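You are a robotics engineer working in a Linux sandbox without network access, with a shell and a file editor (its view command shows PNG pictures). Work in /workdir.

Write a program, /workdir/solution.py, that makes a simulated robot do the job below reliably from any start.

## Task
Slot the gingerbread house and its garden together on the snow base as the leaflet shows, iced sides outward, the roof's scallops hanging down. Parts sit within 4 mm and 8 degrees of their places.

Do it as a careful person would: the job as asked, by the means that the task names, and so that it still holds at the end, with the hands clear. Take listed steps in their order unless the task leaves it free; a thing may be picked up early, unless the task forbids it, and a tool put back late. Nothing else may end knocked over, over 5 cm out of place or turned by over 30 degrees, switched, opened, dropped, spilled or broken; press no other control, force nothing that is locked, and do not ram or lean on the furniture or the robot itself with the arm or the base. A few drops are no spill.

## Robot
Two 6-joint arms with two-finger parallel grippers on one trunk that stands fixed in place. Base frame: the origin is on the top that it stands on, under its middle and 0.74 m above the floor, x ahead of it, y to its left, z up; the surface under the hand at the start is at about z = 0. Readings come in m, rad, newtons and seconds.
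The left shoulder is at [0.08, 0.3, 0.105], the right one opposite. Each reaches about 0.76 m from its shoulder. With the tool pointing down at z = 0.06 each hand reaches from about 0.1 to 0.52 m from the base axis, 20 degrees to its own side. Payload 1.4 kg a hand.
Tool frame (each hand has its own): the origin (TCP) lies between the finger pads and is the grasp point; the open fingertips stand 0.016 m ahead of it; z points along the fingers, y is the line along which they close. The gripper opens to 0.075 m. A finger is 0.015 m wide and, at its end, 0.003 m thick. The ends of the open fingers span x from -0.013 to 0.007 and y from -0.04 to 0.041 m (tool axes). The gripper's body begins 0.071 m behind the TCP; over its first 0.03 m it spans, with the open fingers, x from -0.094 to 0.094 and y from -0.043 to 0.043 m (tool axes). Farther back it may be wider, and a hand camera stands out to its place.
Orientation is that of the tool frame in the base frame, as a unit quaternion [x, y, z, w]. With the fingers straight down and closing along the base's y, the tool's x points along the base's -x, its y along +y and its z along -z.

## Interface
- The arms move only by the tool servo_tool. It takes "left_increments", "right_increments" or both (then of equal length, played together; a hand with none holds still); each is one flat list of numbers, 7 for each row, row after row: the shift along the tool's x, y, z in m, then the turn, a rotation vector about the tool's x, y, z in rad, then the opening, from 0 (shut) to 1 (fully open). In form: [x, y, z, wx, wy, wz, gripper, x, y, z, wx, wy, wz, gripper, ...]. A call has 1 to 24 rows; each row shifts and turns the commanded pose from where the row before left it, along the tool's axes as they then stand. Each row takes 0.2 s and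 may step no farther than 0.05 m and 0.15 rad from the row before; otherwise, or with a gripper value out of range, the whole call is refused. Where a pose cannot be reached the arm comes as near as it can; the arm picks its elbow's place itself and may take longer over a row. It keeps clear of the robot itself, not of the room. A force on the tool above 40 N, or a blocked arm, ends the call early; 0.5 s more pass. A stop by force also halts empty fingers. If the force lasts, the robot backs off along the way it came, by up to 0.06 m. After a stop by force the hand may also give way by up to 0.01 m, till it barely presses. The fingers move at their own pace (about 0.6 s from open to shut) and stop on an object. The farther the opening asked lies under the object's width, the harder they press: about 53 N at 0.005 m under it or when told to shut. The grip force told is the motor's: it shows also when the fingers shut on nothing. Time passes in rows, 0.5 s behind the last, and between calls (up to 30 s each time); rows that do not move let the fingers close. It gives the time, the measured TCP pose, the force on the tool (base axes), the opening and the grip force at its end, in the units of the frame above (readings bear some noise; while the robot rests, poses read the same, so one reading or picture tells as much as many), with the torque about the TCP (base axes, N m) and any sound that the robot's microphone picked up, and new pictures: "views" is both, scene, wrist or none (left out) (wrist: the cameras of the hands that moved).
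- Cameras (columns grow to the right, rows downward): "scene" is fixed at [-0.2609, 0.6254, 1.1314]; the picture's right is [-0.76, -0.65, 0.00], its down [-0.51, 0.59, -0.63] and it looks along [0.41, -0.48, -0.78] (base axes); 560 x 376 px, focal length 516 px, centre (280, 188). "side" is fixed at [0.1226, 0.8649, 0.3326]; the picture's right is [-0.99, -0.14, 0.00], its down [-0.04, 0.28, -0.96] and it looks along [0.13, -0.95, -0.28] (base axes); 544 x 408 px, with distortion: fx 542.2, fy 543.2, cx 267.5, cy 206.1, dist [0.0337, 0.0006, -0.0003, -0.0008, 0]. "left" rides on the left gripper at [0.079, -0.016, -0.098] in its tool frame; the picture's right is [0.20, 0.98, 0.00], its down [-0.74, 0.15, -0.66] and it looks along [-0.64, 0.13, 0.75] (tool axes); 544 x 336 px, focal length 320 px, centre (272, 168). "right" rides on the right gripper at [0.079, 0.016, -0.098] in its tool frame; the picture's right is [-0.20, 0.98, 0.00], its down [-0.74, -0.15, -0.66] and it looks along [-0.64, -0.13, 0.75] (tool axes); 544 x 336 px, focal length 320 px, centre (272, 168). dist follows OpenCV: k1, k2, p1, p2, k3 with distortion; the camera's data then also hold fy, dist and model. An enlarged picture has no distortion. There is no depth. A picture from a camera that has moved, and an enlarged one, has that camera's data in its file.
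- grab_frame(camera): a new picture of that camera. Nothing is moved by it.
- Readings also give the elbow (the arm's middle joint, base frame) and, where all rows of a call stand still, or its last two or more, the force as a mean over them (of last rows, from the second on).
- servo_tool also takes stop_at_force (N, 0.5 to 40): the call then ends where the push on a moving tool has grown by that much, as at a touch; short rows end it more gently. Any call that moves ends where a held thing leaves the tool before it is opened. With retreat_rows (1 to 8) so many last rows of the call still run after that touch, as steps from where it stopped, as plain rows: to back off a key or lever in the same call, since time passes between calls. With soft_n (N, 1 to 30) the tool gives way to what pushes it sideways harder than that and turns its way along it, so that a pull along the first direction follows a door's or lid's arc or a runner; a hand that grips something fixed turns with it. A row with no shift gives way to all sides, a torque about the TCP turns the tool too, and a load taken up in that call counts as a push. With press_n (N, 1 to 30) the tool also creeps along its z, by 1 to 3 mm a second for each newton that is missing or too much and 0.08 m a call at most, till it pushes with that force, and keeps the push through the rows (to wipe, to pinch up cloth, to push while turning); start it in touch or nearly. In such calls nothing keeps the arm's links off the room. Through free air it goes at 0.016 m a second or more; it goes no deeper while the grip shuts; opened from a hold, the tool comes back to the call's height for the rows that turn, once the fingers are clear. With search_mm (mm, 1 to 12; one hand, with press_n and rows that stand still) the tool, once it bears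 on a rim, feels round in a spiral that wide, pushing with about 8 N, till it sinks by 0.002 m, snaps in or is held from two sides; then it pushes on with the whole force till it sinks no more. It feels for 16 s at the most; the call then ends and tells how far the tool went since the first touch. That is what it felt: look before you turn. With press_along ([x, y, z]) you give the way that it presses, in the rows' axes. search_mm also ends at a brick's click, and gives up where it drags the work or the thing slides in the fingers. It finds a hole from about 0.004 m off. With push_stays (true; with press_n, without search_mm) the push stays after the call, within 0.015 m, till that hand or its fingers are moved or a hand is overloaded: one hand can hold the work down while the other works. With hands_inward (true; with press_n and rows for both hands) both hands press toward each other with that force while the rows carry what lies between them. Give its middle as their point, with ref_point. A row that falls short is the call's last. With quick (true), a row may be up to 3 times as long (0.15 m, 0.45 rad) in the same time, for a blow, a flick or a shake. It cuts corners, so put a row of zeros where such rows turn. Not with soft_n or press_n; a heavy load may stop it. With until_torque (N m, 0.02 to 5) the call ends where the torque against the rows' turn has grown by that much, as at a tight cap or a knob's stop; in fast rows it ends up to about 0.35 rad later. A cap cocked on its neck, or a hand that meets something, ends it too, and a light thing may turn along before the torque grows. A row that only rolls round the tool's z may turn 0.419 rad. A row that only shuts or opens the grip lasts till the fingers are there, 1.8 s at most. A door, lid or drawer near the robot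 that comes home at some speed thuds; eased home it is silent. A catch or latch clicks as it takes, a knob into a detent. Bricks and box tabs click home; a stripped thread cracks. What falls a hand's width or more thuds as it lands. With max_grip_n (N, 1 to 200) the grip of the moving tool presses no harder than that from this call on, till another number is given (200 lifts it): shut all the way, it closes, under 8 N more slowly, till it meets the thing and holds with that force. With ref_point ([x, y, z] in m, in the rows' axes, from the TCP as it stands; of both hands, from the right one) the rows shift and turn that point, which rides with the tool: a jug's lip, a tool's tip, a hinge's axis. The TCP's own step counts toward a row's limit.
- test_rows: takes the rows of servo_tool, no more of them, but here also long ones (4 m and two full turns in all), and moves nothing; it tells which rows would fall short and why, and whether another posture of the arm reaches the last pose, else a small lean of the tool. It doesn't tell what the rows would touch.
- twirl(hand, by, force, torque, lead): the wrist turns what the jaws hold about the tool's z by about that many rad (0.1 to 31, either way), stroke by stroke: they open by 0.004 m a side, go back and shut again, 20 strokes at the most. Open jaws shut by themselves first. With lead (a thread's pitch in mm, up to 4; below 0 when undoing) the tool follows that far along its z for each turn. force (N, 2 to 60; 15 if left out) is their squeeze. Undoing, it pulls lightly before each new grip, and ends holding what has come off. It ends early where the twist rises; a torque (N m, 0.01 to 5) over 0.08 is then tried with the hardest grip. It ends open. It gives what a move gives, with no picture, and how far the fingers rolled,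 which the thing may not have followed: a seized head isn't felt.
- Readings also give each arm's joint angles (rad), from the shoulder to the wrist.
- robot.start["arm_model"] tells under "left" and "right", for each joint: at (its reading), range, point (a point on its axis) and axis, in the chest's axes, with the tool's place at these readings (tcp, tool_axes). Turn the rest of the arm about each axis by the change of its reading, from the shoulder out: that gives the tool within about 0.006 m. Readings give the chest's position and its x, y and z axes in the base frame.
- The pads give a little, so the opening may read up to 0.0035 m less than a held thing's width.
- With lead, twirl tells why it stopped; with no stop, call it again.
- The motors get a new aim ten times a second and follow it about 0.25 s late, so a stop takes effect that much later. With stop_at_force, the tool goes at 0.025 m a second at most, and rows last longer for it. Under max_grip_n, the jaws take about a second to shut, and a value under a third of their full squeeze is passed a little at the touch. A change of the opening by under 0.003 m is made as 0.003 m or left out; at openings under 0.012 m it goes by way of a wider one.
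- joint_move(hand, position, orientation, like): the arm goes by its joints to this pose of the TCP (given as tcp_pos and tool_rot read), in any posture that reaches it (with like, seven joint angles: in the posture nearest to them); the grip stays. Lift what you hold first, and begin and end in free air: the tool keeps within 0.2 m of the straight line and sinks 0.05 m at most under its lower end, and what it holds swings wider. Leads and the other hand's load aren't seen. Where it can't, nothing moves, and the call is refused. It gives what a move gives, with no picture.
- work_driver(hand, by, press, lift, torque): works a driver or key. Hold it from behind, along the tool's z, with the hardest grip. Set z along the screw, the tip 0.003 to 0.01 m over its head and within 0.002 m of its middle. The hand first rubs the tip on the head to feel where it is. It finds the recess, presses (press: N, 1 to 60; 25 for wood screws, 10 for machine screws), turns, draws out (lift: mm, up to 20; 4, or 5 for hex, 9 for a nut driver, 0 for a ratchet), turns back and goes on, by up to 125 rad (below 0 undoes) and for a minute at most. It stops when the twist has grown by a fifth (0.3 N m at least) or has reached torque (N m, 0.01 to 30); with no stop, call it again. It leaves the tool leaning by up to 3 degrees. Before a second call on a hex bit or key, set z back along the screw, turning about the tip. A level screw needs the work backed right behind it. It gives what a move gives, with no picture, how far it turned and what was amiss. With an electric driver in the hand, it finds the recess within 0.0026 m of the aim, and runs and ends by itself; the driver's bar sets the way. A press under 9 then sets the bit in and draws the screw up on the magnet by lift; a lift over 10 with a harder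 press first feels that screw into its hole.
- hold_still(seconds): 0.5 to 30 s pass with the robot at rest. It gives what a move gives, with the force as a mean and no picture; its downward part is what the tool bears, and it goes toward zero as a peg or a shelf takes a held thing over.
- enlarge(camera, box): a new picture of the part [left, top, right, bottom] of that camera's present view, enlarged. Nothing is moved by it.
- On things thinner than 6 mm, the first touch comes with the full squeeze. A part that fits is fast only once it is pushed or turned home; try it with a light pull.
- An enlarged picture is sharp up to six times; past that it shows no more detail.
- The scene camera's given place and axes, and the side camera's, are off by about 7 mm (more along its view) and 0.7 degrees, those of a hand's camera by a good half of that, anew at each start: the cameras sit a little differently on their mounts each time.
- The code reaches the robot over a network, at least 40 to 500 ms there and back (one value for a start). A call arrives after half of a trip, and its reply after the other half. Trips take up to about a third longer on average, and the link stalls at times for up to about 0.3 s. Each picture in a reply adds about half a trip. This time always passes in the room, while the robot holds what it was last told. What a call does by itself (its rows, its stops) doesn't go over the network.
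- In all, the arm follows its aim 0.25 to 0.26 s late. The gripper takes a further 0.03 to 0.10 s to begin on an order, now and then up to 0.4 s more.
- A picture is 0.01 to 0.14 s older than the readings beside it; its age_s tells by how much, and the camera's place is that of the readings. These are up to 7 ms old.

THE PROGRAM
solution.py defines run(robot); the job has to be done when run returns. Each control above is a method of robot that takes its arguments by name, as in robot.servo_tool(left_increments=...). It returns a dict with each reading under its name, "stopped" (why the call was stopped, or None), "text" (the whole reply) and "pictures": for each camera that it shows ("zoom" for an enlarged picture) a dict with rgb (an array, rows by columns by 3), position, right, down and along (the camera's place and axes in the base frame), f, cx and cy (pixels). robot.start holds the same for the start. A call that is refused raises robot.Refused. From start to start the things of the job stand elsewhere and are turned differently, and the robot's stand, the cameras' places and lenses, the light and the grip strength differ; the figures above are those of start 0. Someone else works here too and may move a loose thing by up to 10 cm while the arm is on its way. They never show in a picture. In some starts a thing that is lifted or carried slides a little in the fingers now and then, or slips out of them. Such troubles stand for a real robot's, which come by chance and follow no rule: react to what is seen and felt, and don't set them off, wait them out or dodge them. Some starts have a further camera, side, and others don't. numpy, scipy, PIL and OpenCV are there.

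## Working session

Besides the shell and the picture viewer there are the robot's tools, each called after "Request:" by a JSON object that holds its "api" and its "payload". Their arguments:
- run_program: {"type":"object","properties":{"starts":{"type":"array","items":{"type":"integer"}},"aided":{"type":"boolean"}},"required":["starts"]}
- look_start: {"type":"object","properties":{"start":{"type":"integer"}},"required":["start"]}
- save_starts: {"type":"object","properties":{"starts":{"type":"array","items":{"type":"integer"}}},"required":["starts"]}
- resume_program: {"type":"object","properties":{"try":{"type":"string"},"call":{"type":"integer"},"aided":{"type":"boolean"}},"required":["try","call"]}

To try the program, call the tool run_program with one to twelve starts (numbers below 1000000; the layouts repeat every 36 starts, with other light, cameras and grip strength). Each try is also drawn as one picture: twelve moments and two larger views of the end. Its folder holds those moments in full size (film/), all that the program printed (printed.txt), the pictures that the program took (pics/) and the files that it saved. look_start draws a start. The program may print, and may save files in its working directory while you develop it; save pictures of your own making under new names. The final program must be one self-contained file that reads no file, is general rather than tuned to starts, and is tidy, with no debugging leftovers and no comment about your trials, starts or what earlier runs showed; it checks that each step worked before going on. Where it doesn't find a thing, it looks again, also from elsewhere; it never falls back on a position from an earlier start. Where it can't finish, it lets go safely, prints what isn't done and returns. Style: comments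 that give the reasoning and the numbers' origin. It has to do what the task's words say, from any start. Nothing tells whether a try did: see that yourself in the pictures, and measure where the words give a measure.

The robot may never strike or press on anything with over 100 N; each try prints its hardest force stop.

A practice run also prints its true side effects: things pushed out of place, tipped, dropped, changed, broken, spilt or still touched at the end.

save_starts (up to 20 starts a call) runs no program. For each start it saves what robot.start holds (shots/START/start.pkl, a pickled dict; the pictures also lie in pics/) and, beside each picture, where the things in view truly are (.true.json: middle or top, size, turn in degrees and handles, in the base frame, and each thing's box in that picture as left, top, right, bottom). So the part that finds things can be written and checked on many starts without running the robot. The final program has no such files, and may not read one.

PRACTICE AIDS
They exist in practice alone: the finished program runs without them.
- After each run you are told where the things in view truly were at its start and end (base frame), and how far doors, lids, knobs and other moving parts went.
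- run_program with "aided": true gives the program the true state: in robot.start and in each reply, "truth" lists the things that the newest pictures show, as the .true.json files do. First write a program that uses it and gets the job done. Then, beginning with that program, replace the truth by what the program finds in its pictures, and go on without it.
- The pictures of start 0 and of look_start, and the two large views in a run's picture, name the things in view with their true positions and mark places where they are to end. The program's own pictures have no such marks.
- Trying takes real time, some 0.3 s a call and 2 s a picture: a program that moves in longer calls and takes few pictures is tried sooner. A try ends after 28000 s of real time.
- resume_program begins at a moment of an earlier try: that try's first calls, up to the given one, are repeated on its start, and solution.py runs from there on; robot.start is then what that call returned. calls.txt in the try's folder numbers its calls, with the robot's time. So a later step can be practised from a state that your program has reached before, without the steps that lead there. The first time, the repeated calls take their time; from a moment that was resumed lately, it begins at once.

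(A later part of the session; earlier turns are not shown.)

```bash
cd /workdir/dev; cat kin.py shape.py vision.py
```

```text
import numpy as np
import cv2
from scipy.spatial.transform import Rotation as Rot

def rot(v):
    return cv2.Rodrigues(np.asarray(v, float))[0]
def rotvec(R):
    return Rot.from_matrix(R).as_rotvec()
def pose(R=None, p=(0, 0, 0)):
    T = np.eye(4)
    if R is not None:
        T[:3, :3] = R
    T[:3, 3] = p
    return T
def inv(T):
    return pose(T[:3, :3].T, -T[:3, :3].T @ T[:3, 3])
def rx(a): return rot((a, 0, 0))
def ry(a): return rot((0, a, 0))
def rz(a): return rot((0, 0, a))
DOWN = np.diag([-1.0, 1.0, -1.0])
SIDE = {'left': 1.0, 'right': -1.0}
LO = np.array([-2.583, -1.536, 0.035, -1.536, 0.035, -2.059])
HI = np.array([3.019, 2.059, 3.054, 1.536, 3.107, 2.059])
UPPER, FORE = 0.264, np.hypot(0.245, 0.06)
FORE_A = np.arctan2(0.06, 0.245)
def fk(hand, q, links=False):
    s = SIDE[hand]
    T1 = pose(rz(-s * q[0]), (0.06, 0.3 * s, 0.105))
    T2 = T1 @ pose(ry(q[1]), (0.02, 0, 0))
    T3 = T2 @ pose(ry(q[2] - np.pi / 2), (0, 0, UPPER))
    T4 = T3 @ pose(ry(q[3] - np.pi / 2), (0.245, 0, 0.06))
    T5 = T4 @ pose(rx(s * (q[4] - np.pi / 2)), (0, 0, -0.074))
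    T6 = T5 @ pose(rz(s * q[5]))
    T = T6 @ pose(DOWN, (-0.044, 0, -0.1663))
    return (T1, T2, T3, T4, T5, T6, T) if links else T
def ik(hand, T):
    s = SIDE[hand]
    R6 = T[:3, :3] @ DOWN
    w = T[:3, 3] - R6 @ (-0.044, 0, -0.1663) - (0.06, 0.3 * s, 0.105)
    az = np.arctan2(w[1], w[0])
    M = rz(-az) @ R6
    a = np.arctan2(M[0, 2], M[2, 2]); b = np.arcsin(np.clip(-M[1, 2], -1, 1)); c = np.arctan2(M[1, 0], M[1, 1])
    u = np.hypot(w[0], w[1]) - 0.02 + 0.074 * np.sin(a)
    v = w[2] + 0.074 * np.cos(a)
    d = np.hypot(u, v)
    k = (d * d + UPPER ** 2 - FORE ** 2) / (2 * d * UPPER)
    if abs(k) > 1:
        return None
    q2 = np.arctan2(u, v) - np.arccos(k)
    f = np.arctan2(v - UPPER * np.cos(q2), u - UPPER * np.sin(q2))
    q3 = FORE_A - f + np.pi / 2 - q2
    return np.array([-s * az, q2, q3, a + np.pi - q2 - q3, np.pi / 2 + s * b, s * c])
def margin(hand, T):
    q = ik(hand, T)
    return -1.0 if q is None else float(min((q - LO).min(), (HI - q).min()))
def move(T, points):
    return np.asarray(points) @ T[:3, :3].T + T[:3, 3]
def screw(v):
    return pose(rot(v[3:]), v[:3])
def twist(T):
    return np.concatenate([T[:3, 3], rotvec(T[:3, :3])])
def adjoint(T):
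    R = T[:3, :3]
    return np.block([[R, np.cross(T[:3, 3], R.T).T], [np.zeros((3, 3)), R]])
from kin import *
#--
# Colours (sRGB, as seen in good light) by which the two sides of an edge are told apart.
COLOURS = dict(ginger=(165, 88, 45), icing=(240, 228, 215), snow=(245, 232, 220), rim=(165, 185, 200), dot=(135, 85, 75),
               wood=(215, 165, 105), mat=(130, 150, 175), table=(180, 160, 145), red=(185, 30, 35), cocoa=(85, 40, 28),
               green=(85, 140, 45), hollow=(150, 135, 125), finger=(62, 54, 52), paper=(225, 200, 185), unknown=(0, 0, 0))
MATERIALS = list(COLOURS)
LOG_COLOUR = np.log(np.array([COLOURS[m] for m in MATERIALS]) + 12.0)
UNKNOWN = MATERIALS.index('unknown')


def rect(x0, x1, y0, y1):
    return np.array([(x0, y0), (x1, y0), (x1, y1), (x0, y1)], float)


def circle(x, y, r, n=12, a0=0.0, a1=None):
    a = a0 + np.arange(n) * 2 * np.pi / n if a1 is None else np.linspace(a0, a1, n)
    return np.c_[x + r * np.cos(a), y + r * np.sin(a)]


def mirrored(half):
    """An outline from its right half, which runs from the foot to the top."""
    half = np.array(half, float)
    return np.vstack([half, [(-x, y) for x, y in half[::-1] if x > 0]])


def area(loop):
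    return 0.5 * np.sum(loop[:, 0] * np.roll(loop[:, 1], -1) - loop[:, 1] * np.roll(loop[:, 0], -1))


def trapezoids(loops):
    """Cuts an outline with holes into convex four-sided pieces, counter-clockwise."""
    a = np.vstack(loops)
    b = np.vstack([np.roll(loop, -1, 0) for loop in loops])
    levels = np.unique(np.round(a[:, 1], 6))
    spans = {}
    for y0, y1 in zip(levels, levels[1:]):
        mid = (y0 + y1) / 2
        cut = np.nonzero((a[:, 1] < mid) != (b[:, 1] < mid))[0]
        cut = cut[np.argsort(a[cut, 0] + (mid - a[cut, 1]) / (b[cut, 1] - a[cut, 1]) * (b[cut, 0] - a[cut, 0]))]
        for pair in zip(cut[::2], cut[1::2]):
            runs = spans.setdefault(pair, [])
            if runs and runs[-1][1] == y0:
                runs[-1][1] = y1
            else:
                runs.append([y0, y1])

    def at(k, y):
        return a[k, 0] + (y - a[k, 1]) / (b[k, 1] - a[k, 1]) * (b[k, 0] - a[k, 0]), y
    return [np.array([at(i, y0), at(j, y0), at(j, y1), at(i, y1)]) for (i, j), runs in spans.items() for y0, y1 in runs]


class Shape:
    """Convex faces (for rays) and edges (for fitting). Built in millimetres, kept in metres."""

    def __init__(self):
        self.quads, self.materials, self.edges, self.sides, self.smooth = [], [], [], [], []

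    def face(self, corners, material):
        self.quads.append(np.array(corners, float) / 1000)
        self.materials.append(MATERIALS.index(material))

    def edge(self, a, b, n1, n2, smooth=False):
        """An edge between faces with normals n1, n2. A smooth one shows only where it is the outline."""
        self.edges.append(np.array([a, b], float) / 1000)
        self.sides.append([n1, n2])
        self.smooth.append(smooth)

    def prism(self, loops, z0, z1, material, frame=np.eye(3), inside=None, edges=True):
        """The outline loops[0] less the holes loops[1:], from z0 to z1 along the frame's third axis."""
        loops = [np.array(loop, float) for loop in loops]
        loops = [loop if (area(loop) > 0) == (k == 0) else loop[::-1] for k, loop in enumerate(loops)]

        def lift(points, z):
            return np.c_[points, np.full(len(points), z)] @ frame.T
        for piece in trapezoids(loops):
            self.face(lift(piece, z1), material)
            self.face(lift(piece[::-1], z0), material)
        for k, loop in enumerate(loops):
            low, high = lift(loop, z0), lift(loop, z1)
            out = np.cross(np.roll(low, -1, 0) - low, frame[:, 2])
            out /= np.linalg.norm(out, axis=1)[:, None]
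            for i in range(len(loop)):
                j = (i + 1) % len(loop)
                self.face([low[i], low[j], high[j], high[i]], inside if k and inside else material)
                if edges:
                    self.edge(high[i], high[j], frame[:, 2], out[i])
                    self.edge(low[i], low[j], -frame[:, 2], out[i])
                    self.edge(low[j], high[j], out[i], out[j], out[i] @ out[j] > 0.8)
        return self

    def box(self, x0, x1, y0, y1, z0, z1, material, edges=True):
        return self.prism([rect(x0, x1, y0, y1)], z0, z1, material, edges=edges)

    def lathe(self, profile, material, n=16):
        """A round body about z from (radius, z) pairs that go upward."""
        rings = [np.c_[circle(0, 0, r, n), np.full(n, z)] for r, z in profile]
        normals = [np.tile((0.0, 0.0, -1.0), (n, 1))]
        for low, high in zip(rings, rings[1:]):
            out = np.cross(np.roll(low + high, -1, 0) - low - high, high - low)
            normals.append(out / np.linalg.norm(out, axis=1)[:, None])
        normals.append(-normals[0])
        for k, ring in enumerate(rings):
            for i in range(n):
                j = (i + 1) % n
                self.edge(ring[i], ring[j], normals[k][i], normals[k + 1][i], normals[k][i] @ normals[k + 1][i] > 0.6)
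                if k:
                    self.face([rings[k - 1][i], rings[k - 1][j], ring[j], ring[i]], material)
                    self.edge(rings[k - 1][j], ring[j], normals[k][i], normals[k][j], True)
        for ring in (rings[0][::-1], rings[-1]):
            for i in range(0, n, 2):
                self.face([ring.mean(0), ring[i], ring[i + 1], ring[(i + 2) % n]], material)
        return self

    def patch(self, loop, z, material, frame=np.eye(3)):
        """A flat mark on a face."""
        corners = np.c_[loop, np.full(len(loop), z)] @ frame.T
        for piece in trapezoids([loop]):
            self.face(np.c_[piece, np.full(4, z)] @ frame.T, material)
        for a, b in zip(corners, np.roll(corners, -1, 0)):
            self.edge(a, b, frame[:, 2], frame[:, 2])
        return self

    def line(self, points, z, width, material, frame=np.eye(3), edges=True):
        """A piped or printed line on a face; it is fitted along its middle."""
        points = np.c_[points, np.full(len(points), z)] @ frame.T
            side = np.cross(frame[:, 2], b - a)
            side *= width / 2 / np.linalg.norm(side)
            self.face([a - side, b - side, b + side, a + side], material)
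            if edges:
                self.edge(a, b, frame[:, 2], frame[:, 2])
        return self

    def done(self):
        self.quads, self.materials = np.array(self.quads), np.array(self.materials)
        self.edges, self.sides = np.reshape(self.edges, (-1, 2, 3)), np.reshape(self.sides, (-1, 2, 3))
        self.smooth = np.array(self.smooth, bool)
        normals = np.cross(self.quads[:, 2] - self.quads[:, 0], self.quads[:, 3] - self.quads[:, 1])
        self.normals = normals / np.maximum(np.linalg.norm(normals, axis=1), 1e-15)[:, None]
        self.corners = np.unique(self.quads.reshape(-1, 3).round(5), axis=0)
        return self
from shape import *
#--
class Thing:
    """A shape at a pose in the kit's frame. A rough thing only hides others; its edges are not fitted."""

    def __init__(self, name, shape, T=None, rough=False):
        self.name, self.shape, self.rough = name, shape, rough
        self.T = np.eye(4) if T is None else T


class View:
    """A picture. Its camera's pose is that of the thing `mount`; enlargements share it."""

    def __init__(self, picture, mount):
        self.mount, self.rgb = mount, picture['rgb']
        self.f, self.c = picture['f'], np.array([picture['cx'], picture['cy']]) - 0.5
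        self.size = np.array(self.rgb.shape[1::-1])
        self.log = np.log(self.rgb.astype(np.float32) + 12)

    def project(self, points):
        p = move(inv(self.mount.T), points)
        return p[..., :2] / np.maximum(p[..., 2:], 1e-4) * self.f + self.c, p[..., 2]

    def rays(self, pixels):
        d = np.concatenate([(pixels - self.c) / self.f, np.ones_like(pixels[..., :1])], -1)
        return d @ self.mount.T[:3, :3].T

    def sample(self, pixels, blur=0.0):
        image = cv2.GaussianBlur(self.log, (0, 0), blur) if blur else self.log
        return cv2.remap(image, pixels.astype(np.float32), None, cv2.INTER_LINEAR, borderMode=cv2.BORDER_REPLICATE)


def camera_pose(picture):
    return pose(Rot.from_matrix(np.array([picture['right'], picture['down'], picture['along']]).T).as_matrix(),
                picture['position'])


class Caster:
    """Tells for any pixels of a view which thing is seen there, how far off and in about what colour."""

    def __init__(self, view, things):
        self.view = view
        eye = inv(view.mount.T)
        quads, colours, owners, unknown = [], [], [], []
        for k, thing in enumerate(things):
            shape = thing.shape
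            up = shape.normals @ thing.T[2, :3]
            quads.append(move(eye @ thing.T, shape.quads))
            # The light comes from above: upright faces get about 0.7 of the brightness of level ones.
            colours.append(LOG_COLOUR[shape.materials] + np.log(0.7 + 0.3 * np.maximum(up, 0.5 * up))[:, None])
            owners.append(np.full(len(up), k))
            unknown.append(shape.materials == UNKNOWN)
        q = np.concatenate(quads)
        normal = np.cross(q[:, 2] - q[:, 0], q[:, 3] - q[:, 1])
        offset = np.einsum('ij,ij->i', normal, q[:, 0])
        ahead = q[..., 2] > 1e-3
        px = q[..., :2] / np.maximum(q[..., 2:], 1e-3) * view.f + view.c
        low = np.where(ahead.all(1)[:, None], px.min(1), -1e9)
        high = np.where(ahead.all(1)[:, None], px.max(1), 1e9)
        keep = (offset < -1e-14) & ahead.any(1) & (high > -20).all(1) & (low < view.size + 20).all(1)
        q, self.low, self.high = q[keep], low[keep], high[keep]
        self.planes = np.concatenate([np.cross(np.roll(q, -1, 1), q), (normal[keep] / offset[keep, None])[:, None]], 1)
        self.colours = np.vstack([np.concatenate(colours)[keep], LOG_COLOUR[MATERIALS.index('table')]])
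        self.owners = np.append(np.concatenate(owners)[keep], -1)
        self.unknown = np.append(np.concatenate(unknown)[keep], False)

    def cast(self, pixels):
        """Face (-1 for none) and depth for each pixel. Pixels are taken tile by tile, with the faces near the tile."""
        flat = pixels.reshape(-1, 2)
        rays = np.c_[(flat - self.view.c) / self.view.f, np.ones(len(flat))]
        face, depth = np.full(len(flat), -1), np.full(len(flat), 9.0)
        tile = (np.floor(flat / 40) @ (1, 1000)).astype(int)
        order = np.argsort(tile, kind='stable')
        for group in np.split(order, np.nonzero(np.diff(tile[order]))[0] + 1) if len(flat) else []:
            near = np.nonzero((self.high >= flat[group].min(0)).all(1) & (self.low <= flat[group].max(0)).all(1))[0]
            if len(near):
                d = (self.planes[near].reshape(-1, 3) @ rays[group].T).reshape(len(near), 5, -1)
                nearness = np.where(d[:, :4].min(1) >= -1e-13, d[:, 4], 0)
                best, value = nearness.argmax(0), nearness.max(0)
                face[group] = np.where(value > 0, near[best], -1)
                depth[group] = 1 / np.maximum(value, 1 / 9)
        return face.reshape(pixels.shape[:-1]), depth.reshape(pixels.shape[:-1])

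    def render(self, step=1):
        grid = np.stack(np.meshgrid(*(np.arange(n // step) * step + (step - 1) / 2 for n in self.view.size)), -1)
        return self.cast(grid)[0]


class Probes:
    """Points on the visible edges. Across each, the colours that the model predicts are slid along the picture's;
    `score` holds how well they agree at each offset. Comparing logarithms less their mean drops light and colour cast."""
    STEP, HALF = 0.5, 7

    def __init__(self, view, things, reach, scale=1.0, dense=(), most=500):
        self.view, self.scale = view, scale
        caster = Caster(view, things)
        points, along, owner = self.edge_points(view, things, scale, dense)
        px, z = view.project(points)
        keep = (z > 0.02) & (px > 4 * scale).all(1) & (px < view.size - 1 - 4 * scale).all(1)
        points, along, owner, px, z = points[keep], along[keep], owner[keep], px[keep], z[keep]
        tangent = view.project(points + 1e-4 * along)[0] - px
        normal = tangent[:, ::-1] * (1, -1) / np.maximum(np.linalg.norm(tangent, axis=1), 1e-12)[:, None]
        depth = caster.cast(px[:, None] + normal[:, None] * np.array([-0.02, 0.02])[:, None])[1]
        seen = np.nonzero(depth.min(1) > z - 0.0012)[0]
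        special = np.isin(owner[seen], [k for k, thing in enumerate(things) if thing in dense])
        seen = np.concatenate([part[np.linspace(0, len(part) - 1, min(most, len(part))).astype(int)]
                               for part in (seen[special], seen[~special])])
        points, owner, px, normal = points[seen], owner[seen], px[seen], normal[seen]

        fine = (np.arange(-2 * self.HALF - 5, 2 * self.HALF + 5) + 0.5) * self.STEP * scale / 2
        faces = caster.cast(px[:, None] + normal[:, None] * fine[:, None])[0]
        blur = np.exp(-0.5 * ((fine - np.arange(-self.HALF, self.HALF + 1)[:, None] * self.STEP * scale) / (0.75 * scale)) ** 2)
        template = np.log((blur / blur.sum(1)[:, None]) @ np.exp(caster.colours[faces]))
        template = self.emphasise(template - template.mean(1, keepdims=True))
        strength = np.sqrt((template ** 2).sum(2).mean(1))
        keep = (strength > 0.03) & ~caster.unknown[faces].any(1)
        self.owner, self.px, self.normal = owner[keep], px[keep], normal[keep]
        template, strength = template[keep], strength[keep]
        self.things = things
        self.local = points[keep]
        for k in np.unique(self.owner):
            self.local[self.owner == k] = move(inv(things[k].T), self.local[self.owner == k])

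        self.count = int(np.ceil(reach / (self.STEP * scale)))
        self.offsets = np.arange(-self.count, self.count + 1) * self.STEP * scale
        self.score = np.zeros((len(self.px), len(self.offsets)))
        if len(self.px):
            s = np.arange(-self.count - self.HALF, self.count + self.HALF + 1) * self.STEP * scale
            line = self.px[:, None] + self.normal[:, None] * s[:, None]
            aside = self.normal[:, None, ::-1] * (1, -1) * scale
            seen = sum(view.sample(line + k * aside, 0.5 * scale if scale > 1 else 0) for k in (-1, 0, 1)) / 3
            window = np.lib.stride_tricks.sliding_window_view(self.emphasise(seen), 2 * self.HALF + 1, axis=1)
            window = window - window.mean(3, keepdims=True)
            match = np.einsum('ndcw,nwc->nd', window, template) / window.shape[3] / strength[:, None]
            # An edge far fainter than the model's, or than the grain, counts for little.
            floor = 0.02 + 0.2 * strength[:, None]
            self.score = np.maximum(match / np.sqrt((window ** 2).sum(2).mean(2) + floor ** 2), 0)

    @staticmethod
    def emphasise(log_rgb):
        """Shade changes brightness more than hue, so brightness gets half the weight."""
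        return log_rgb - 0.5 * log_rgb.mean(-1, keepdims=True)

    @staticmethod
    def edge_points(view, things, scale, dense):
        points, along, owner = [np.zeros((0, 3))], [np.zeros((0, 3))], [np.zeros(0, int)]
        for k, thing in enumerate(things):
            shape = thing.shape
            if thing.rough or not len(shape.edges):
                continue
            sight = move(inv(thing.T), view.mount.T[:3, 3]) - shape.edges.mean(1)
            distance = np.linalg.norm(sight, axis=1)
            facing = np.einsum('esk,ek->es', shape.sides, sight) / distance[:, None]
            flat = np.einsum('ek,ek->e', shape.sides[:, 0], shape.sides[:, 1]) > 0.999
            shown = np.where(shape.smooth, facing.prod(1) < 0, facing.max(1) > np.where(flat, 0.25, 0.01))
            a, d = shape.edges[shown, 0], np.diff(shape.edges[shown], axis=1)[:, 0]
            length = np.linalg.norm(np.cross(d, sight[shown]), axis=1) / distance[shown] ** 2 * view.f
            n = np.where(length > 2 * scale, np.ceil(length / ((3 if thing in dense else 6) * scale)), 0).astype(int)
            edge = np.repeat(np.arange(len(n)), n)
            share = (np.arange(n.sum()) - np.repeat(np.cumsum(n) - n, n) + 0.5) / n[edge]
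            points.append(move(thing.T, a[edge] + share[:, None] * d[edge]))
            along.append(d[edge] / np.linalg.norm(d[edge], axis=1)[:, None] @ thing.T[:3, :3].T)
            owner.append(np.full(len(edge), k))
        return np.concatenate(points), np.concatenate(along), np.concatenate(owner)

    def linearise(self, free):
        """Where the points now lie along their lines, and how that changes with a small move of each free thing."""
        world = np.empty_like(self.local)
        for k in np.unique(self.owner):
            world[self.owner == k] = move(self.things[k].T, self.local[self.owner == k])
        view = self.view
        px, z = view.project(world)
        gradient = np.c_[self.normal * view.f, -np.einsum('ij,ij->i', self.normal, px - view.c)] / z[:, None]
        gradient = gradient @ view.mount.T[:3, :3].T
        J = np.zeros((len(px), 6 * len(free)))
        for k, thing in enumerate(free):
            rows = np.ones(len(px), bool) if thing is view.mount else \
                self.owner == (self.things.index(thing) if thing in self.things else -1)
            g = gradient[rows] @ thing.T[:3, :3] * (-1 if thing is view.mount else 1)
            J[rows, 6 * k:6 * k + 6] = np.c_[g, np.cross(move(inv(thing.T), world[rows]), g)]
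        return np.einsum('ij,ij->i', self.normal, px - self.px), J

    def peaks(self, at, spread):
        """For each point the best match near `at`: its offset and its score."""
        s = self.score
        is_peak = np.zeros(s.shape, bool)
        is_peak[:, 1:-1] = (s[:, 1:-1] >= s[:, :-2]) & (s[:, 1:-1] > s[:, 2:])
        merit = is_peak * s ** 4 / (1 + ((self.offsets - at[:, None]) / spread) ** 2)
        best = np.clip(merit.argmax(1), 1, s.shape[1] - 2)
        rows = np.arange(len(s))
        a, b, c = s[rows, best - 1], s[rows, best], s[rows, best + 1]
        shift = np.clip(0.5 * (a - c) / np.minimum(a - 2 * b + c, -1e-9), -0.5, 0.5)
        return self.offsets[best] + shift * self.STEP * self.scale, b * is_peak[rows, best]


class Tie:
    """What is known beforehand: `thing` lies at T in the frame of `base` (None: the kit's), give or take
    `spread` (m and rad, along and about the axes of the frame `about`, given in the thing's own)."""

    def __init__(self, thing, base, T, spread, about=np.eye(4)):
        self.thing, self.base, self.T, self.about = thing, base, T, about
        self.weight = np.diag(1 / np.array(spread)) if np.ndim(spread) == 1 else np.linalg.inv(np.linalg.cholesky(spread))

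    def linearise(self, free):
        expected = (self.T if self.base is None else self.base.T @ self.T) @ self.about
        frame = self.thing.T @ self.about
        J = np.zeros((6, 6 * len(free)))
        for k, thing in enumerate(free):
            if thing is self.thing or thing is self.base:
                J[:, 6 * k:6 * k + 6] = adjoint(inv(frame) @ thing.T) * (1 if thing is self.thing else -1)
        return self.weight @ twist(inv(expected) @ frame), self.weight @ J


class Fit:
    """Moves the free things and cameras till the model's edges lie on the pictures' edges.
    `scenes` pairs each view with the things that it may show."""

    def __init__(self, scenes, free, ties):
        self.scenes, self.free, self.ties = scenes, free, ties
        self.random = np.random.default_rng(0)
        self.probes, self.covariance = [], None

    def prior(self):
        terms = [tie.linearise(self.free) for tie in self.ties]
        return np.concatenate([t[0] for t in terms]), np.vstack([t[1] for t in terms])

    def step(self, change):
        for k, thing in enumerate(self.free):
            thing.T = thing.T @ screw(change[6 * k:6 * k + 6])

    def probe(self, reach, scale):
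        self.probes = [Probes(view, things, reach, scale, self.free) for view, things in self.scenes]

    def search(self, rounds=5, tries=600):
        """Draws poses from the prior and narrows in on those whose edges score best, to get past false minima."""
        r, P = self.prior()
        covariance = np.linalg.inv(P.T @ P)
        lines = [(p, *p.linearise(self.free)) for p in self.probes if len(p.px)]
        mean = np.zeros(len(covariance))
        best = mean
        for k in range(rounds):
            draws = mean + self.random.standard_normal((tries, len(mean))) @ np.linalg.cholesky(covariance).T
            draws[0] = best
            total = -1.5 * ((r + draws @ P.T) ** 2).sum(1)
            for p, at, J in lines:
                width = max(1, 2 * (rounds - k) - 1)
                table = cv2.blur(cv2.dilate(p.score ** 4, np.ones((1, width))), (width, 1))
                index = np.clip(np.rint((at + draws @ J.T) / (p.STEP * p.scale)).astype(int) + p.count, 0, 2 * p.count)
                total += table[np.arange(len(at)), index].sum(1)
            elite = draws[np.argsort(-total)[:tries // 15]]
            best, mean = elite[0], elite.mean(0)
            covariance = 0.15 * covariance + np.cov(elite.T)
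        self.step(best)

    def descend(self, spreads):
        for spread in spreads:
            r, P = self.prior()
            H, g = P.T @ P, P.T @ r
            for p in self.probes:
                if len(p.px):
                    at, J = p.linearise(self.free)
                    found, score = p.peaks(at, spread * p.scale)
                    # Neighbouring points share their errors, so each counts as good to a whole pixel only.
                    w = score ** 4 / (1 + ((found - at) / (spread * p.scale)) ** 2) ** 2 / p.scale ** 2
                    H += J.T @ (J * w[:, None])
                    g += J.T @ (w * (at - found))
            self.covariance = np.linalg.inv(H)
            self.step(-self.covariance @ g)

    def run(self, reach=12.0):
        """`reach`: how far, in pixels, the edges may be from where they are expected."""
        while reach > 6:
            self.probe(reach, max(1.0, reach / 12))
            self.search()
            self.descend((2.5, 2, 1.5, 1.2))
            reach /= 2.5
        self.probe(5, 1.0)
        self.descend((2, 1.5, 1, 0.8, 0.7, 0.7))
        return self

    def support(self, thing=None, view=None):
        """How many points on the thing (None: on all that is not free) are in sight, and what share lies on an edge."""
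        good = []
        for p in self.probes:
            if len(p.px) and view in (None, p.view):
                at = p.linearise([])[0]
                found, score = p.peaks(at, 1.0)
                mine = np.array([t is thing if thing else t not in self.free for t in p.things])[p.owner]
                good.append(((score > 0.65) & (np.abs(found - at) < 1.2))[mine])
        good = np.concatenate(good) if good else np.zeros(0)
        return len(good), float(good.mean()) if len(good) else 0.0

    def spread(self, thing):
        k = 6 * self.free.index(thing)
        return self.covariance[k:k + 6, k:k + 6]
```

```bash
cd /workdir/dev; cat model0.py P.json x1.py v.py cal0.py
```

```text
from vision import *
P=dict(bx0=220,bx1=480,by=25,bw=110,bz=28.5,depth=11,slot=8.6,hx=392,wall_y=45,wlen=71,rimgap=2.0,rimw=1.3,
 sx=301,sy=26,sr=5.7,fx=287,fy=72,flen=11,ex=237,ey=60,elen=31,dx0=236,dstep=21,dy=4,dr=7.8,
 tx0=207,tx1=493,ty0=-385,ty1=445,tw=3,tz=12,
 rz=22,rw=11.5,rs=4.3,rl=83,rsl=76,gl=83,gsl=76,sl=38,ssl=11,fl=38,fsl=31,pz=30,pw=14,pl=53,pr=5.7,
 nx=52,nw=4.3,nv=40,nc=1.5,gw=65,gn=45,gnw=4.3,gnv=34,gs=49,l1=73.5,l2=69,l3=62,lv=54.5,sh=108,shu=8.5,peg=4.5,pc=1.5,
 hl=4.5,hw=5.7,hx2=52,ring=31,ro=12.7,ri=10,so=13.5,si=11,rh=14,rth=7,ux=40,uw=5,ul=25,
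 t1=27,t1v=19,t2=13,t2v=39,t3=20,t4=8,t4v=57,t5=13,tab=10,fv=30.5,ice=0.7,wu=22,ww=11,wv0=24,wv1=49,
 sc0=62.5,scs=13.6,scr=9,dw=16,dv=37.5,wr=16,wc=51)
FRONT=np.array([[0,0,-1.],[-1,0,0],[0,1,0]])
def build(P):
    class p: pass
    p.__dict__
    for k,v in P.items(): setattr(p,k,v)
    def plate(loop): return Shape().prism([loop],-3.5,3.5,'ginger',FRONT)
    def ice(s,pts,m='icing',w=2.0): s.line(np.array(pts,float),3.5+p.ice,w,m,FRONT)
    wall=plate(mirrored([(70,0),(70,70),(p.nx+p.nw+p.nc,70),(p.nx+p.nw,70-p.nc),(p.nx+p.nw,p.nv),(p.nx-p.nw,p.nv),(p.nx-p.nw,70-p.nc),(p.nx-p.nw-p.nc,70)]))
    for u in(-p.wu,p.wu):
        for d in(-1,0,1):
            ice(wall,[(u+d*p.ww,p.wv0),(u+d*p.ww,p.wv1)]);v=(p.wv0+p.wv1)/2+d*(p.wv1-p.wv0)/2;ice(wall,[(u-p.ww,v),(u+p.ww,v)])
    def gable():
        a=p.l3+p.lv
        g=plate(mirrored([(p.gn-p.gnw,0),(p.gn-p.gnw,p.gnv),(p.gn+p.gnw,p.gnv),(p.gn+p.gnw,0),(p.gw,0),(p.gw,p.gs),(p.l1,p.gs+p.l1-p.gw),(p.l2,p.lv+p.l2-p.l3),(p.l3,p.lv),(p.shu,p.sh),(p.peg,p.sh),(p.peg,118-p.pc),(p.peg-p.pc,118)]))
        for s in(-1,1): ice(g,[(s*u,v) for u,v in[(9,101),(14,93.5),(20,90),(25,82.5),(30.5,79.5),(35.5,72),(41,69),(46.5,60.5),(52,57.5)]])
        return g
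    door=gable();ice(door,np.vstack([[(p.dw,2)],circle(0,p.dv,p.dw,9,0,np.pi),[(-p.dw,2)]]))
    win=gable();ice(win,circle(0,p.wc,p.wr,17,0,2*np.pi));ice(win,[(-p.wr,p.wc),(p.wr,p.wc)]);ice(win,[(0,p.wc-p.wr),(0,p.wc+p.wr)])
    roof=plate(rect(-75,75,0,66))
    for r in range(4):
        for u in np.arange(-54-9*(r%2),64,18)[:7+r%2]: ice(roof,circle(u,p.sc0-p.scs*r,p.scr,5,np.pi,2*np.pi))
    tree=plate(mirrored([(p.tab,0),(p.tab,p.t1v),(p.t1,p.t1v),(p.t2,p.t2v),(p.t3,p.t2v),(p.t4,p.t4v),(p.t5,p.t4v),(0,76)]))
    ice(tree,[(0,69.5),(-7,59),(7.5,49.5),(-13,41),(13,30.5),(-19,21)],'green')
    man=plate(mirrored([(10,0),(10,14),(16,15),(18,20),(10,35),(11,39),(23,39),(25,44),(23,48.5),(6,50),(9.8,56),(10,62),(6.5,67),(0,69)]))
    fence=plate(mirrored([(30,0),(30,p.fv),(24,36),(18,p.fv),(12,36),(6,p.fv),(0,36)]))
    for u in range(-24,25,12): ice(fence,[(u,14),(u,32)])
    ridge=Shape().prism([rect(-75,75,-18,18)]+[rect(s*p.hx2-p.hl,s*p.hx2+p.hl,-p.hw,p.hw) for s in(-1,1)],0,p.rth,'ginger')
    for s in(-1,1): ridge.prism([circle(s*p.ring,0,p.ro,16),circle(s*p.ring,0,p.ri,16)],p.rth,p.rh,'icing')
    ridge.prism([rect(-p.so,p.so,-p.so,p.so),rect(-p.si,p.si,-p.si,p.si)],p.rth,p.rh,'icing')
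    stick=Shape().lathe([(5,0),(5,56),(3,60)],'icing')
    base=Shape()
    slots=[]
    for s in(-1,1):
        slots+=[(p.hx,p.by+s*p.wall_y,p.wlen,p.slot/2),(p.fx,p.by+s*p.fy,p.slot/2,p.flen),(p.ex,p.by+s*p.ey,p.slot/2,p.elen),(p.sx,p.by+s*p.sy,p.sr,p.sr)]
    holes=[circle(x,y,a,12) if a==b else rect(x-a,x+a,y-b,y+b) for x,y,a,b in slots]
    out=rect(p.bx0,p.bx1,p.by-p.bw,p.by+p.bw)
    base.prism([out]+holes,9,p.bz,'snow',inside='hollow')
    for x,y,a,b in slots:
        base.patch(rect(x-a,x+a,y-b,y+b),p.bz-p.depth,'hollow')
        r=rect(x-a-p.rimgap,x+a+p.rimgap,y-b-p.rimgap,y+b+p.rimgap);base.line(np.vstack([r,r[:1]]),p.bz+.1,p.rimw,'rim')
    for k in range(5): base.patch(circle(p.dx0+k*p.dstep,p.by-p.dy*(-1)**k,p.dr,16),p.bz+.1,'dot')
    board=Shape().prism([rect(p.tx0,p.tx1,p.ty0,p.ty1),rect(p.tx0+p.tw,p.tx1-p.tw,p.ty0+p.tw,p.ty1-p.tw)],0,p.tz,'wood').box(p.tx0+p.tw,p.tx1-p.tw,p.ty0+p.tw,p.ty1-p.tw,0,9,'mat',False)
    def rack(x,y,l,sl): board.prism([rect(x-p.rw,x+p.rw,y-l,y+l),rect(x-p.rs,x+p.rs,y-sl,y+sl)],9,p.rz,'wood').box(x-p.rs,x+p.rs,y-sl,y+sl,9,12,'wood',False)
    for x in(240,310,390,465): rack(x,250,p.rl,p.rsl)
    for x in(400,475): rack(x,-200,p.gl,p.gsl)
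    for y in(-155,-240): rack(320,y,p.sl,p.ssl)
    for y in(-155,-245): rack(240,y,p.fl,p.fsl)
    board.prism([rect(420-p.pl,420+p.pl,-345-p.pw,-345+p.pw)]+[circle(x,-345,p.pr) for x in(385,455)],9,p.pz,'wood')
    for s in(-1,1): board.box(300+s*p.ux-p.uw,300+s*p.ux+p.uw,392-p.ul,392+p.ul,9,19,'wood')
    for s in(wall,door,win,roof,tree,man,fence,ridge,stick,base,board): s.done()
    def at(x,y,z=12): return pose(None,np.array([x,y,z])/1000)
    return [Thing('base',base),Thing('board',board),Thing('w',wall,at(240,250)),Thing('w',wall,at(310,250)),Thing('r',roof,at(390,250)),Thing('r',roof,at(465,250)),Thing('door',door,at(400,-200)),Thing('win',win,at(475,-200)),
      Thing('tree',tree,at(320,-155)),Thing('man',man,at(320,-240)),Thing('f',fence,at(240,-155)),Thing('f',fence,at(240,-245)),Thing('ridge',ridge,at(300,392,19)),Thing('s',stick,at(385,-345)),Thing('s',stick,at(455,-345))]
{"bx0": 220.1370232230924, "bx1": 480.1103189998505, "by": 24.985757678072037, "bw": 109.90494000809842, "bz": 26.90868719136483, "depth": 9.828702935407087, "slot": 8.451966196671766, "hx": 394.9100337271833, "wall_y": 44.94805583122531, "wlen": 70.79885339727998, "rimgap": 1.5458170059411396, "rimw": 1.3, "sx": 302.0187308423525, "sy": 25.991091958473465, "sr": 5.701802424644303, "fx": 287.9859093487037, "fy": 72.02519774652988, "flen": 10.802860720396872, "ex": 238.0025250524353, "ey": 59.97572997106439, "elen": 30.862597617305052, "dx0": 236.00345277426717, "dstep": 21.01254801090771, "dy": 3.999395481762258, "dr": 8.04700424024977, "tx0": 210.17120495486458, "tx1": 491.38008091398467, "ty0": -394.8862700819859, "ty1": 445.1166122002831, "tw": 4.152377206196679, "tz": 7.847436461543544, "rz": 20.719374917765716, "rw": 11.822151712268877, "rs": 4.359124401712288, "rl": 83.93328900685049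, "rsl": 76.68364464025035, "gl": 83.8474193921382, "gsl": 76.64566324149106, "sl": 37.92880064369236, "ssl": 11.853266265995728, "fl": 37.83207465271088, "fsl": 31.68193975603119, "pz": 26.515587488808404, "pw": 13.734709995552125, "pl": 52.74050594185379, "pr": 3.8237871248880424, "nx": 52.05756021261495, "nw": 4.453451521955015, "nv": 39.79765827932099, "nc": 1.871180549271064, "gw": 64.65025753768253, "gn": 45.038281731824426, "gnw": 4.331419392138056, "gnv": 31.947398168741557, "gs": 45.09094430265996, "l1": 73.54235118494313, "l2": 68.52205177372086, "l3": 62.10928948435015, "lv": 52.537812710449046, "sh": 106.29548066774173, "shu": 8.643426457216298, "peg": 4.98991629120868, "pc": 2.4608172542536515, "hl": 4.650738368241705, "hw": 5.87382961184629, "hx2": 52.02391390012845, "ring": 31.07523073287102, "ro": 12.195866799265488, "ri": 9.621776773702724, "so": 13.413743275838474, "si": 10.692705282616075, "rh": 13.975795222045036, "rth": 7.96713285807042, "ux": 40.01544536074701, "uw": 4.76029213125081, "ul": 24.8385529105439, "t1": 26.744172467083782, "t1v": 16.483870276708497, "t2": 11.634326714356922, "t2v": 36.66699634265287, "t3": 20.536708092295477, "t4": 6.505896957671238, "t4v": 54.40899216192579, "t5": 13.568378018265198, "tab": 11.193431525059891, "fv": 30.046530828144153, "ice": 0.36591114290839494, "wu": 22.03884037042488, "ww": 11.047823223712012, "wv0": 26.184195364634476, "wv1": 50.35829785731316, "sc0": 63.193642700155955, "scs": 13.515820493261945, "scr": 9.267838124998425, "dw": 16.046465200533827, "dv": 36.404005280006984, "wr": 16.041330406673474, "wc": 50.54187968826111}np.set_printoptions(precision=4,suppress=True,linewidth=200)
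def read(r,h):
    q=np.delete(np.array(r[h+'_joint angles']),2)
    return pose(Rot.from_quat(r[h+'_tool_rot']).as_matrix(), r[h+'_tcp_pos']), q
class A:
    def __init__(s,robot,h):
        s.robot=robot;s.h=h
        s.cmd,_=read(robot.start,h); s.g=1.0
    def rows(s,T,step=0.03,turn=0.1):
        d=T[:3,3]-s.cmd[:3,3]; w=rotvec(T[:3,:3]@s.cmd[:3,:3].T)
        n=max(1,int(np.ceil(max(np.linalg.norm(d)/step,np.linalg.norm(w)/turn))))
        out=[];P=s.cmd
        for i in range(1,n+1):
            Q=pose(rot(w*i/n)@s.cmd[:3,:3],s.cmd[:3,3]+d*i/n)
            if margin(s.h,Q)<0: print('unreachable',i,n,ik(s.h,Q))
            D=inv(P)@Q; out.append(list(D[:3,3])+list(rotvec(D[:3,:3]))+[s.g]);P=Q
        s.cmd=T
        return out
    def go(s,T,views='none',step=0.03,turn=0.1,quiet=False,**kw):
        rows=s.rows(T,step,turn)
        while rows:
            r=s.robot.servo_tool(**{s.h+'_increments':[float(x) for row in rows[:24] for x in row]},views=views if len(rows)<=24 else 'none',**kw)
            rows=rows[24:]
        M,q=read(r,s.h)
        if not quiet: print(s.h,r['t'],'err mm',(M[:3,3]-T[:3,3])*1e3,'deg',np.degrees(rotvec(M[:3,:3]@T[:3,:3].T)),'dq',(q-ik(s.h,T))*1e3,'F',r[s.h+'_wrist_force'],r['stopped'])
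        s.last=r
        return r
def tl(h,p,yaw=0,tilt=0):
    az=np.arctan2(p[1]-0.3*SIDE[h],p[0]-0.06)
    return pose(rz(az)@ry(-np.radians(tilt))@rz(-az)@rz(np.radians(yaw))@DOWN,p)
CAM={}
for h in SIDE:
    s=SIDE[h]
    r_=np.array([0.2*s,0.98,0]);a_=np.array([-0.64,0.13*s,0.75]);r_/=np.linalg.norm(r_);a_-=r_*(r_@a_);a_/=np.linalg.norm(a_)
    CAM[h]=pose(np.array([r_,np.cross(a_,r_),a_]).T,(0.079,-0.016*s,-0.098))
def lookat(h,c,t,zmin=0.15,pix=(272,90),q0=None):
    c=np.array(c,float);t=np.array(t,float)
    a=(t-c)/np.linalg.norm(t-c)
    u=np.array([(pix[0]-272)/320.5,(pix[1]-168)/320.5,1]);u/=np.linalg.norm(u)
    R0=Rot.align_vectors([a],[u])[0].as_matrix()
    best=None
    for ang in np.radians(np.arange(0,360,5)):
        T=pose(rot(a*ang)@R0,c)@inv(CAM[h])
        m=margin(h,T)
        pts=np.array([[0,.04,.016],[0,-.04,.016],[.094,0,-.07],[-.094,0,-.07],[.11,0,-.1]])@T[:3,:3].T+T[:3,3]
        sc=min(m,0.3)+3*min(0,pts[:,2].min()-zmin)
        if q0 is not None and m>0: sc-=0.02*np.abs(ik(h,T)-q0).sum()
        if best is None or sc>best[0]: best=(sc,m,pts[:,2].min(),T)
    return best
def jgo(s,T,views='none'):
    q0=ik(s.h,s.cmd);q1=ik(s.h,T)
    n=max(1,int(np.ceil(np.abs(q1-q0).sum()/0.12)))
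    rows=[]
    for i in range(1,n+1): rows+=s.rows(fk(s.h,q0+(q1-q0)*i/n),0.045,0.14)
    while rows:
        r=s.robot.servo_tool(**{s.h+'_increments':[float(x) for row in rows[:24] for x in row]},views=views if len(rows)<=24 else 'none')
        if r['stopped']: print('STOP',r['stopped'])
        rows=rows[24:]
    s.last=r
    return r
A.jgo=jgo
import cv2,numpy as np,pickle,sys
def sheet(ims,cols,path,scale=1):
    ims=[cv2.resize(i,None,fx=scale,fy=scale,interpolation=cv2.INTER_AREA if scale<1 else cv2.INTER_CUBIC) for i in ims]
    h=max(i.shape[0] for i in ims);w=max(i.shape[1] for i in ims)
    rows=(len(ims)+cols-1)//cols
    S=np.zeros((rows*h,cols*w,3),np.uint8)
    for k,i in enumerate(ims): S[k//cols*h:k//cols*h+i.shape[0],k%cols*w:k%cols*w+i.shape[1]]=i
    cv2.imwrite(path,S)
def lab(rgb,t):
    im=np.ascontiguousarray(rgb[:,:,::-1]);cv2.putText(im,str(t),(4,16),0,.55,(0,255,255),1,cv2.LINE_AA);return im
def overlay(fit,k=0,scale=2):
    p=fit.probes[k];v=p.view
    im=cv2.resize(np.ascontiguousarray(v.rgb[:,:,::-1]),None,fx=scale,fy=scale,interpolation=cv2.INTER_CUBIC)
    if len(p.px):
        at=p.linearise([])[0];found,score=p.peaks(at,1.0)
        good=(score>0.65)&(np.abs(found-at)<1.2)
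        for q,g in zip(p.px+p.normal*at[:,None],good):
            cv2.circle(im,tuple(np.rint(((q+0.5)*scale-0.5)*16).astype(int)),16,(0,255,0) if g else (255,0,255),-1,cv2.LINE_AA,4)
    return im
def rectify(view,origin,u,v,ur,vr,ppm=8,grid=10):
    """origin (m), axes; ranges in mm"""
    U,V=np.meshgrid(ur[0]+(np.arange(int((ur[1]-ur[0])*ppm))+.5)/ppm,vr[1]-(np.arange(int((vr[1]-vr[0])*ppm))+.5)/ppm)
    P=np.array(origin)+U[...,None]*np.array(u)/1000+V[...,None]*np.array(v)/1000
    px,z=view.project(P)
    im=cv2.remap(np.ascontiguousarray(view.rgb[:,:,::-1]),px.astype(np.float32),None,cv2.INTER_CUBIC)
    if grid:
        g=im.copy()
        for a in range(int(np.ceil(ur[0]/grid))*grid,int(ur[1])+1,grid):
            x=int((a-ur[0])*ppm);cv2.line(g,(x,0),(x,im.shape[0]),(255,255,0),1)
        for a in range(int(np.ceil(vr[0]/grid))*grid,int(vr[1])+1,grid):
            y=int((vr[1]-a)*ppm);cv2.line(g,(0,y),(im.shape[1],y),(255,255,0),1)
        im=cv2.addWeighted(im,.65,g,.35,0)
        for a in range(int(np.ceil(ur[0]/grid))*grid,int(ur[1])+1,grid): cv2.putText(im,str(a),(int((a-ur[0])*ppm)+2,12),0,.38,(0,255,255),1)
        for a in range(int(np.ceil(vr[0]/grid))*grid,int(vr[1])+1,grid): cv2.putText(im,str(a),(2,int((vr[1]-a)*ppm)-2),0,.38,(0,255,255),1)
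    return im
from vision import *
from v import *
np.set_printoptions(precision=4,suppress=True,linewidth=200)
def loadfixed(things):
    out={}
    for s in (11,18):
        log=pickle.load(open(f'../runs/008_start{s}/log.pkl','rb'))
        for tag in('sc','sd'):
            ps=[l[2] for l in log if l[0]==tag]
            cam=Thing('cam',None,camera_pose(ps[0]));T0=cam.T.copy()
            vs=[View(p,cam) for p in ps]
            Fit([(vs[0],things)],[cam],[Tie(cam,None,T0,[.007,.007,.01,.012,.012,.012])]).run(12)
            f=Fit([(v,things) for v in vs[1:]],[cam],[Tie(cam,None,T0,[.007,.007,.01,.012,.012,.012])])
            f.probe(8,1);f.descend((3,2,2,1.5));f.run(5)
            print(s,tag,twist(inv(T0)@cam.T),f.support())
            out[s,tag]=(vs,f)
    return out
def mosaic(vs,origin,u,v,ur,vr,ppm,grid=10):
    U,V=np.meshgrid(ur[0]+(np.arange(int((ur[1]-ur[0])*ppm))+.5)/ppm,vr[1]-(np.arange(int((vr[1]-vr[0])*ppm))+.5)/ppm)
    P=np.array(origin)+U[...,None]*np.array(u)/1000+V[...,None]*np.array(v)/1000
    im=None
    for k,w in enumerate(vs):
        a=rectify(w,origin,u,v,ur,vr,ppm,grid);px,z=w.project(P);m=((px>1)&(px<w.size-2)).all(-1)
        if im is None: im=a
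        else: im[m]=a[m]
    return im
```

```bash
cd /workdir/dev; cat x2.py; ls ../runs/009_start11 ../runs/009_start11/film ../shots ../start0/pics; cat ../start0/pics/000_scene.true.json | head -c 3000
```

```text
import pickle
def run(robot):
    L=A(robot,'left');R=A(robot,'right');AR={'left':L,'right':R}
    L.cmd=pose(DOWN,(0.4,0.295,0.13));R.cmd=pose(DOWN,(0.4,-0.295,0.13))
    park={'left':tl('left',(0.25,0.36,0.25),10,30),'right':tl('right',(0.25,-0.36,0.25),-10,30)}
    L.go(tl('left',(0.38,0.30,0.22),0,30));R.go(tl('right',(0.38,-0.30,0.22),0,30))
    L.jgo(park['left']);R.jgo(park['right'])
    log=[]
    def rd(r): return {k:v for k,v in r.items() if k not in('pictures','text')}
    def zoom(h,tag,x,z,r):
        p=robot.start['pictures'][h];H,W=p['rgb'].shape[:2]
        d=np.array(x)-p['position'];u=d@p['right']/(d@p['along'])*p['f']+p['cx'];v=d@p['down']/(d@p['along'])*p['f']+p['cy']
        u=int(np.clip(u-W/z/2,0,W-W/z));v=int(np.clip(v-H/z/2,0,H-H/z))
        log.append((tag,h,robot.enlarge(camera=h,box=[u,v,u+int(W/z),v+int(H/z)])['pictures']['zoom'],rd(r)))
    p=np.array([.33,-.04,.2]);los=p-robot.start['pictures']['scene']['position'];los/=np.linalg.norm(los)
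    z=np.array([los[1],-los[0],0]);z/=np.linalg.norm(z)
    for tag,x in(('alongx',los),('alongy',np.cross(los,z)),('alongy2',-np.cross(los,z))):
        T=pose(np.array([x,np.cross(z,x),z]).T,p)
        if margin('left',T)<.03: print('no',tag,ik('left',T));continue
        for g in(1,.3,0):
            L.g=g;L.jgo(T);r=L.jgo(T,'wrist');r=L.jgo(T,'wrist')
            log.append((tag+str(g),'left',r['pictures']['left'],rd(r)))
            if g!=.3: zoom('scene',tag+str(g),p-z*.05,3.6,r)
            if g==1: zoom('scene',tag+'w',p-z*.14,1.8,r)
    L.g=1;L.jgo(park['left'])
    rng=np.random.default_rng(1)
    for h in AR:
        a=AR[h];n=0
        while n<30:
            q=np.array([rng.uniform(-.1,1.0),rng.uniform(-.3,.9),rng.uniform(.7,2.1),rng.uniform(.5,1.45),rng.uniform(.7,2.4),rng.uniform(-1.9,1.9)])
            T=fk(h,q);C=T@CAM[h]
            def ok(T):
                pts=move(T,[[0,.04,.016],[0,-.04,.016],[.094,0,-.07],[-.094,0,-.07],[.11,0,-.1],[-.044,0,-.17]])
                return pts[:,2].min()>.165 and pts[:,0].max()<.47 and (pts[:,1]*SIDE[h]).min()>-.08 and np.abs(pts[:,1]).max()<.42 and pts[:,0].min()>.12
            d=C[:3,:3]@[0,-.2,1];hit=C[:3,3]-d*(C[2,3]-.03)/d[2]
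            if not ok(T) or T[2,3]>.25 or d[2]>-.5 or not(.25<hit[0]<.46 and -.3<hit[1]<.33): continue
            q0=ik(h,a.cmd)
            if not all(ok(fk(h,q0+(q-q0)*s)) for s in np.linspace(.1,1,10)): continue
            a.jgo(T);r=a.jgo(T,'wrist');log.append(('pose',h,r['pictures'][h],rd(r),q,q0));n+=1
            if n%6==0:
                for k in range(4):
                    q0=ik(h,a.cmd);q2=q+(-1)**k*.05*rng.choice([-1,1],6) if k%2==0 else q
                    a.jgo(fk(h,q2));r=a.jgo(fk(h,q2),'wrist');log.append(('near',h,r['pictures'][h],rd(r),q2,q0))
        a.go(tl(h,(0.3,0.2*SIDE[h],0.24),0,35));a.jgo(park[h])
    pickle.dump(log,open('log.pkl','wb'))
../runs/009_start11:
calls.txt
film
film.png
log.pkl
pics
printed.txt
solution.py

../runs/009_start11/film:
00_0s.png
01_26s.png
02_52s.png
03_76s.png
04_104s.png
05_135s.png
06_171s.png
07_214s.png
08_266s.png
09_335s.png
10_414s.png
11_504s.png

../shots:
0
1
10
11
12
13
14
15
16
17
18
19
2
3
36
37
38
4
45
5
6
7
8

../start0/pics:
000_left.json
000_left.png
000_right.json
000_right.png
000_scene.json
000_scene.png
000_side.json
000_side.pngcat: ../start0/pics/000_scene.true.json: No such file or directory
```

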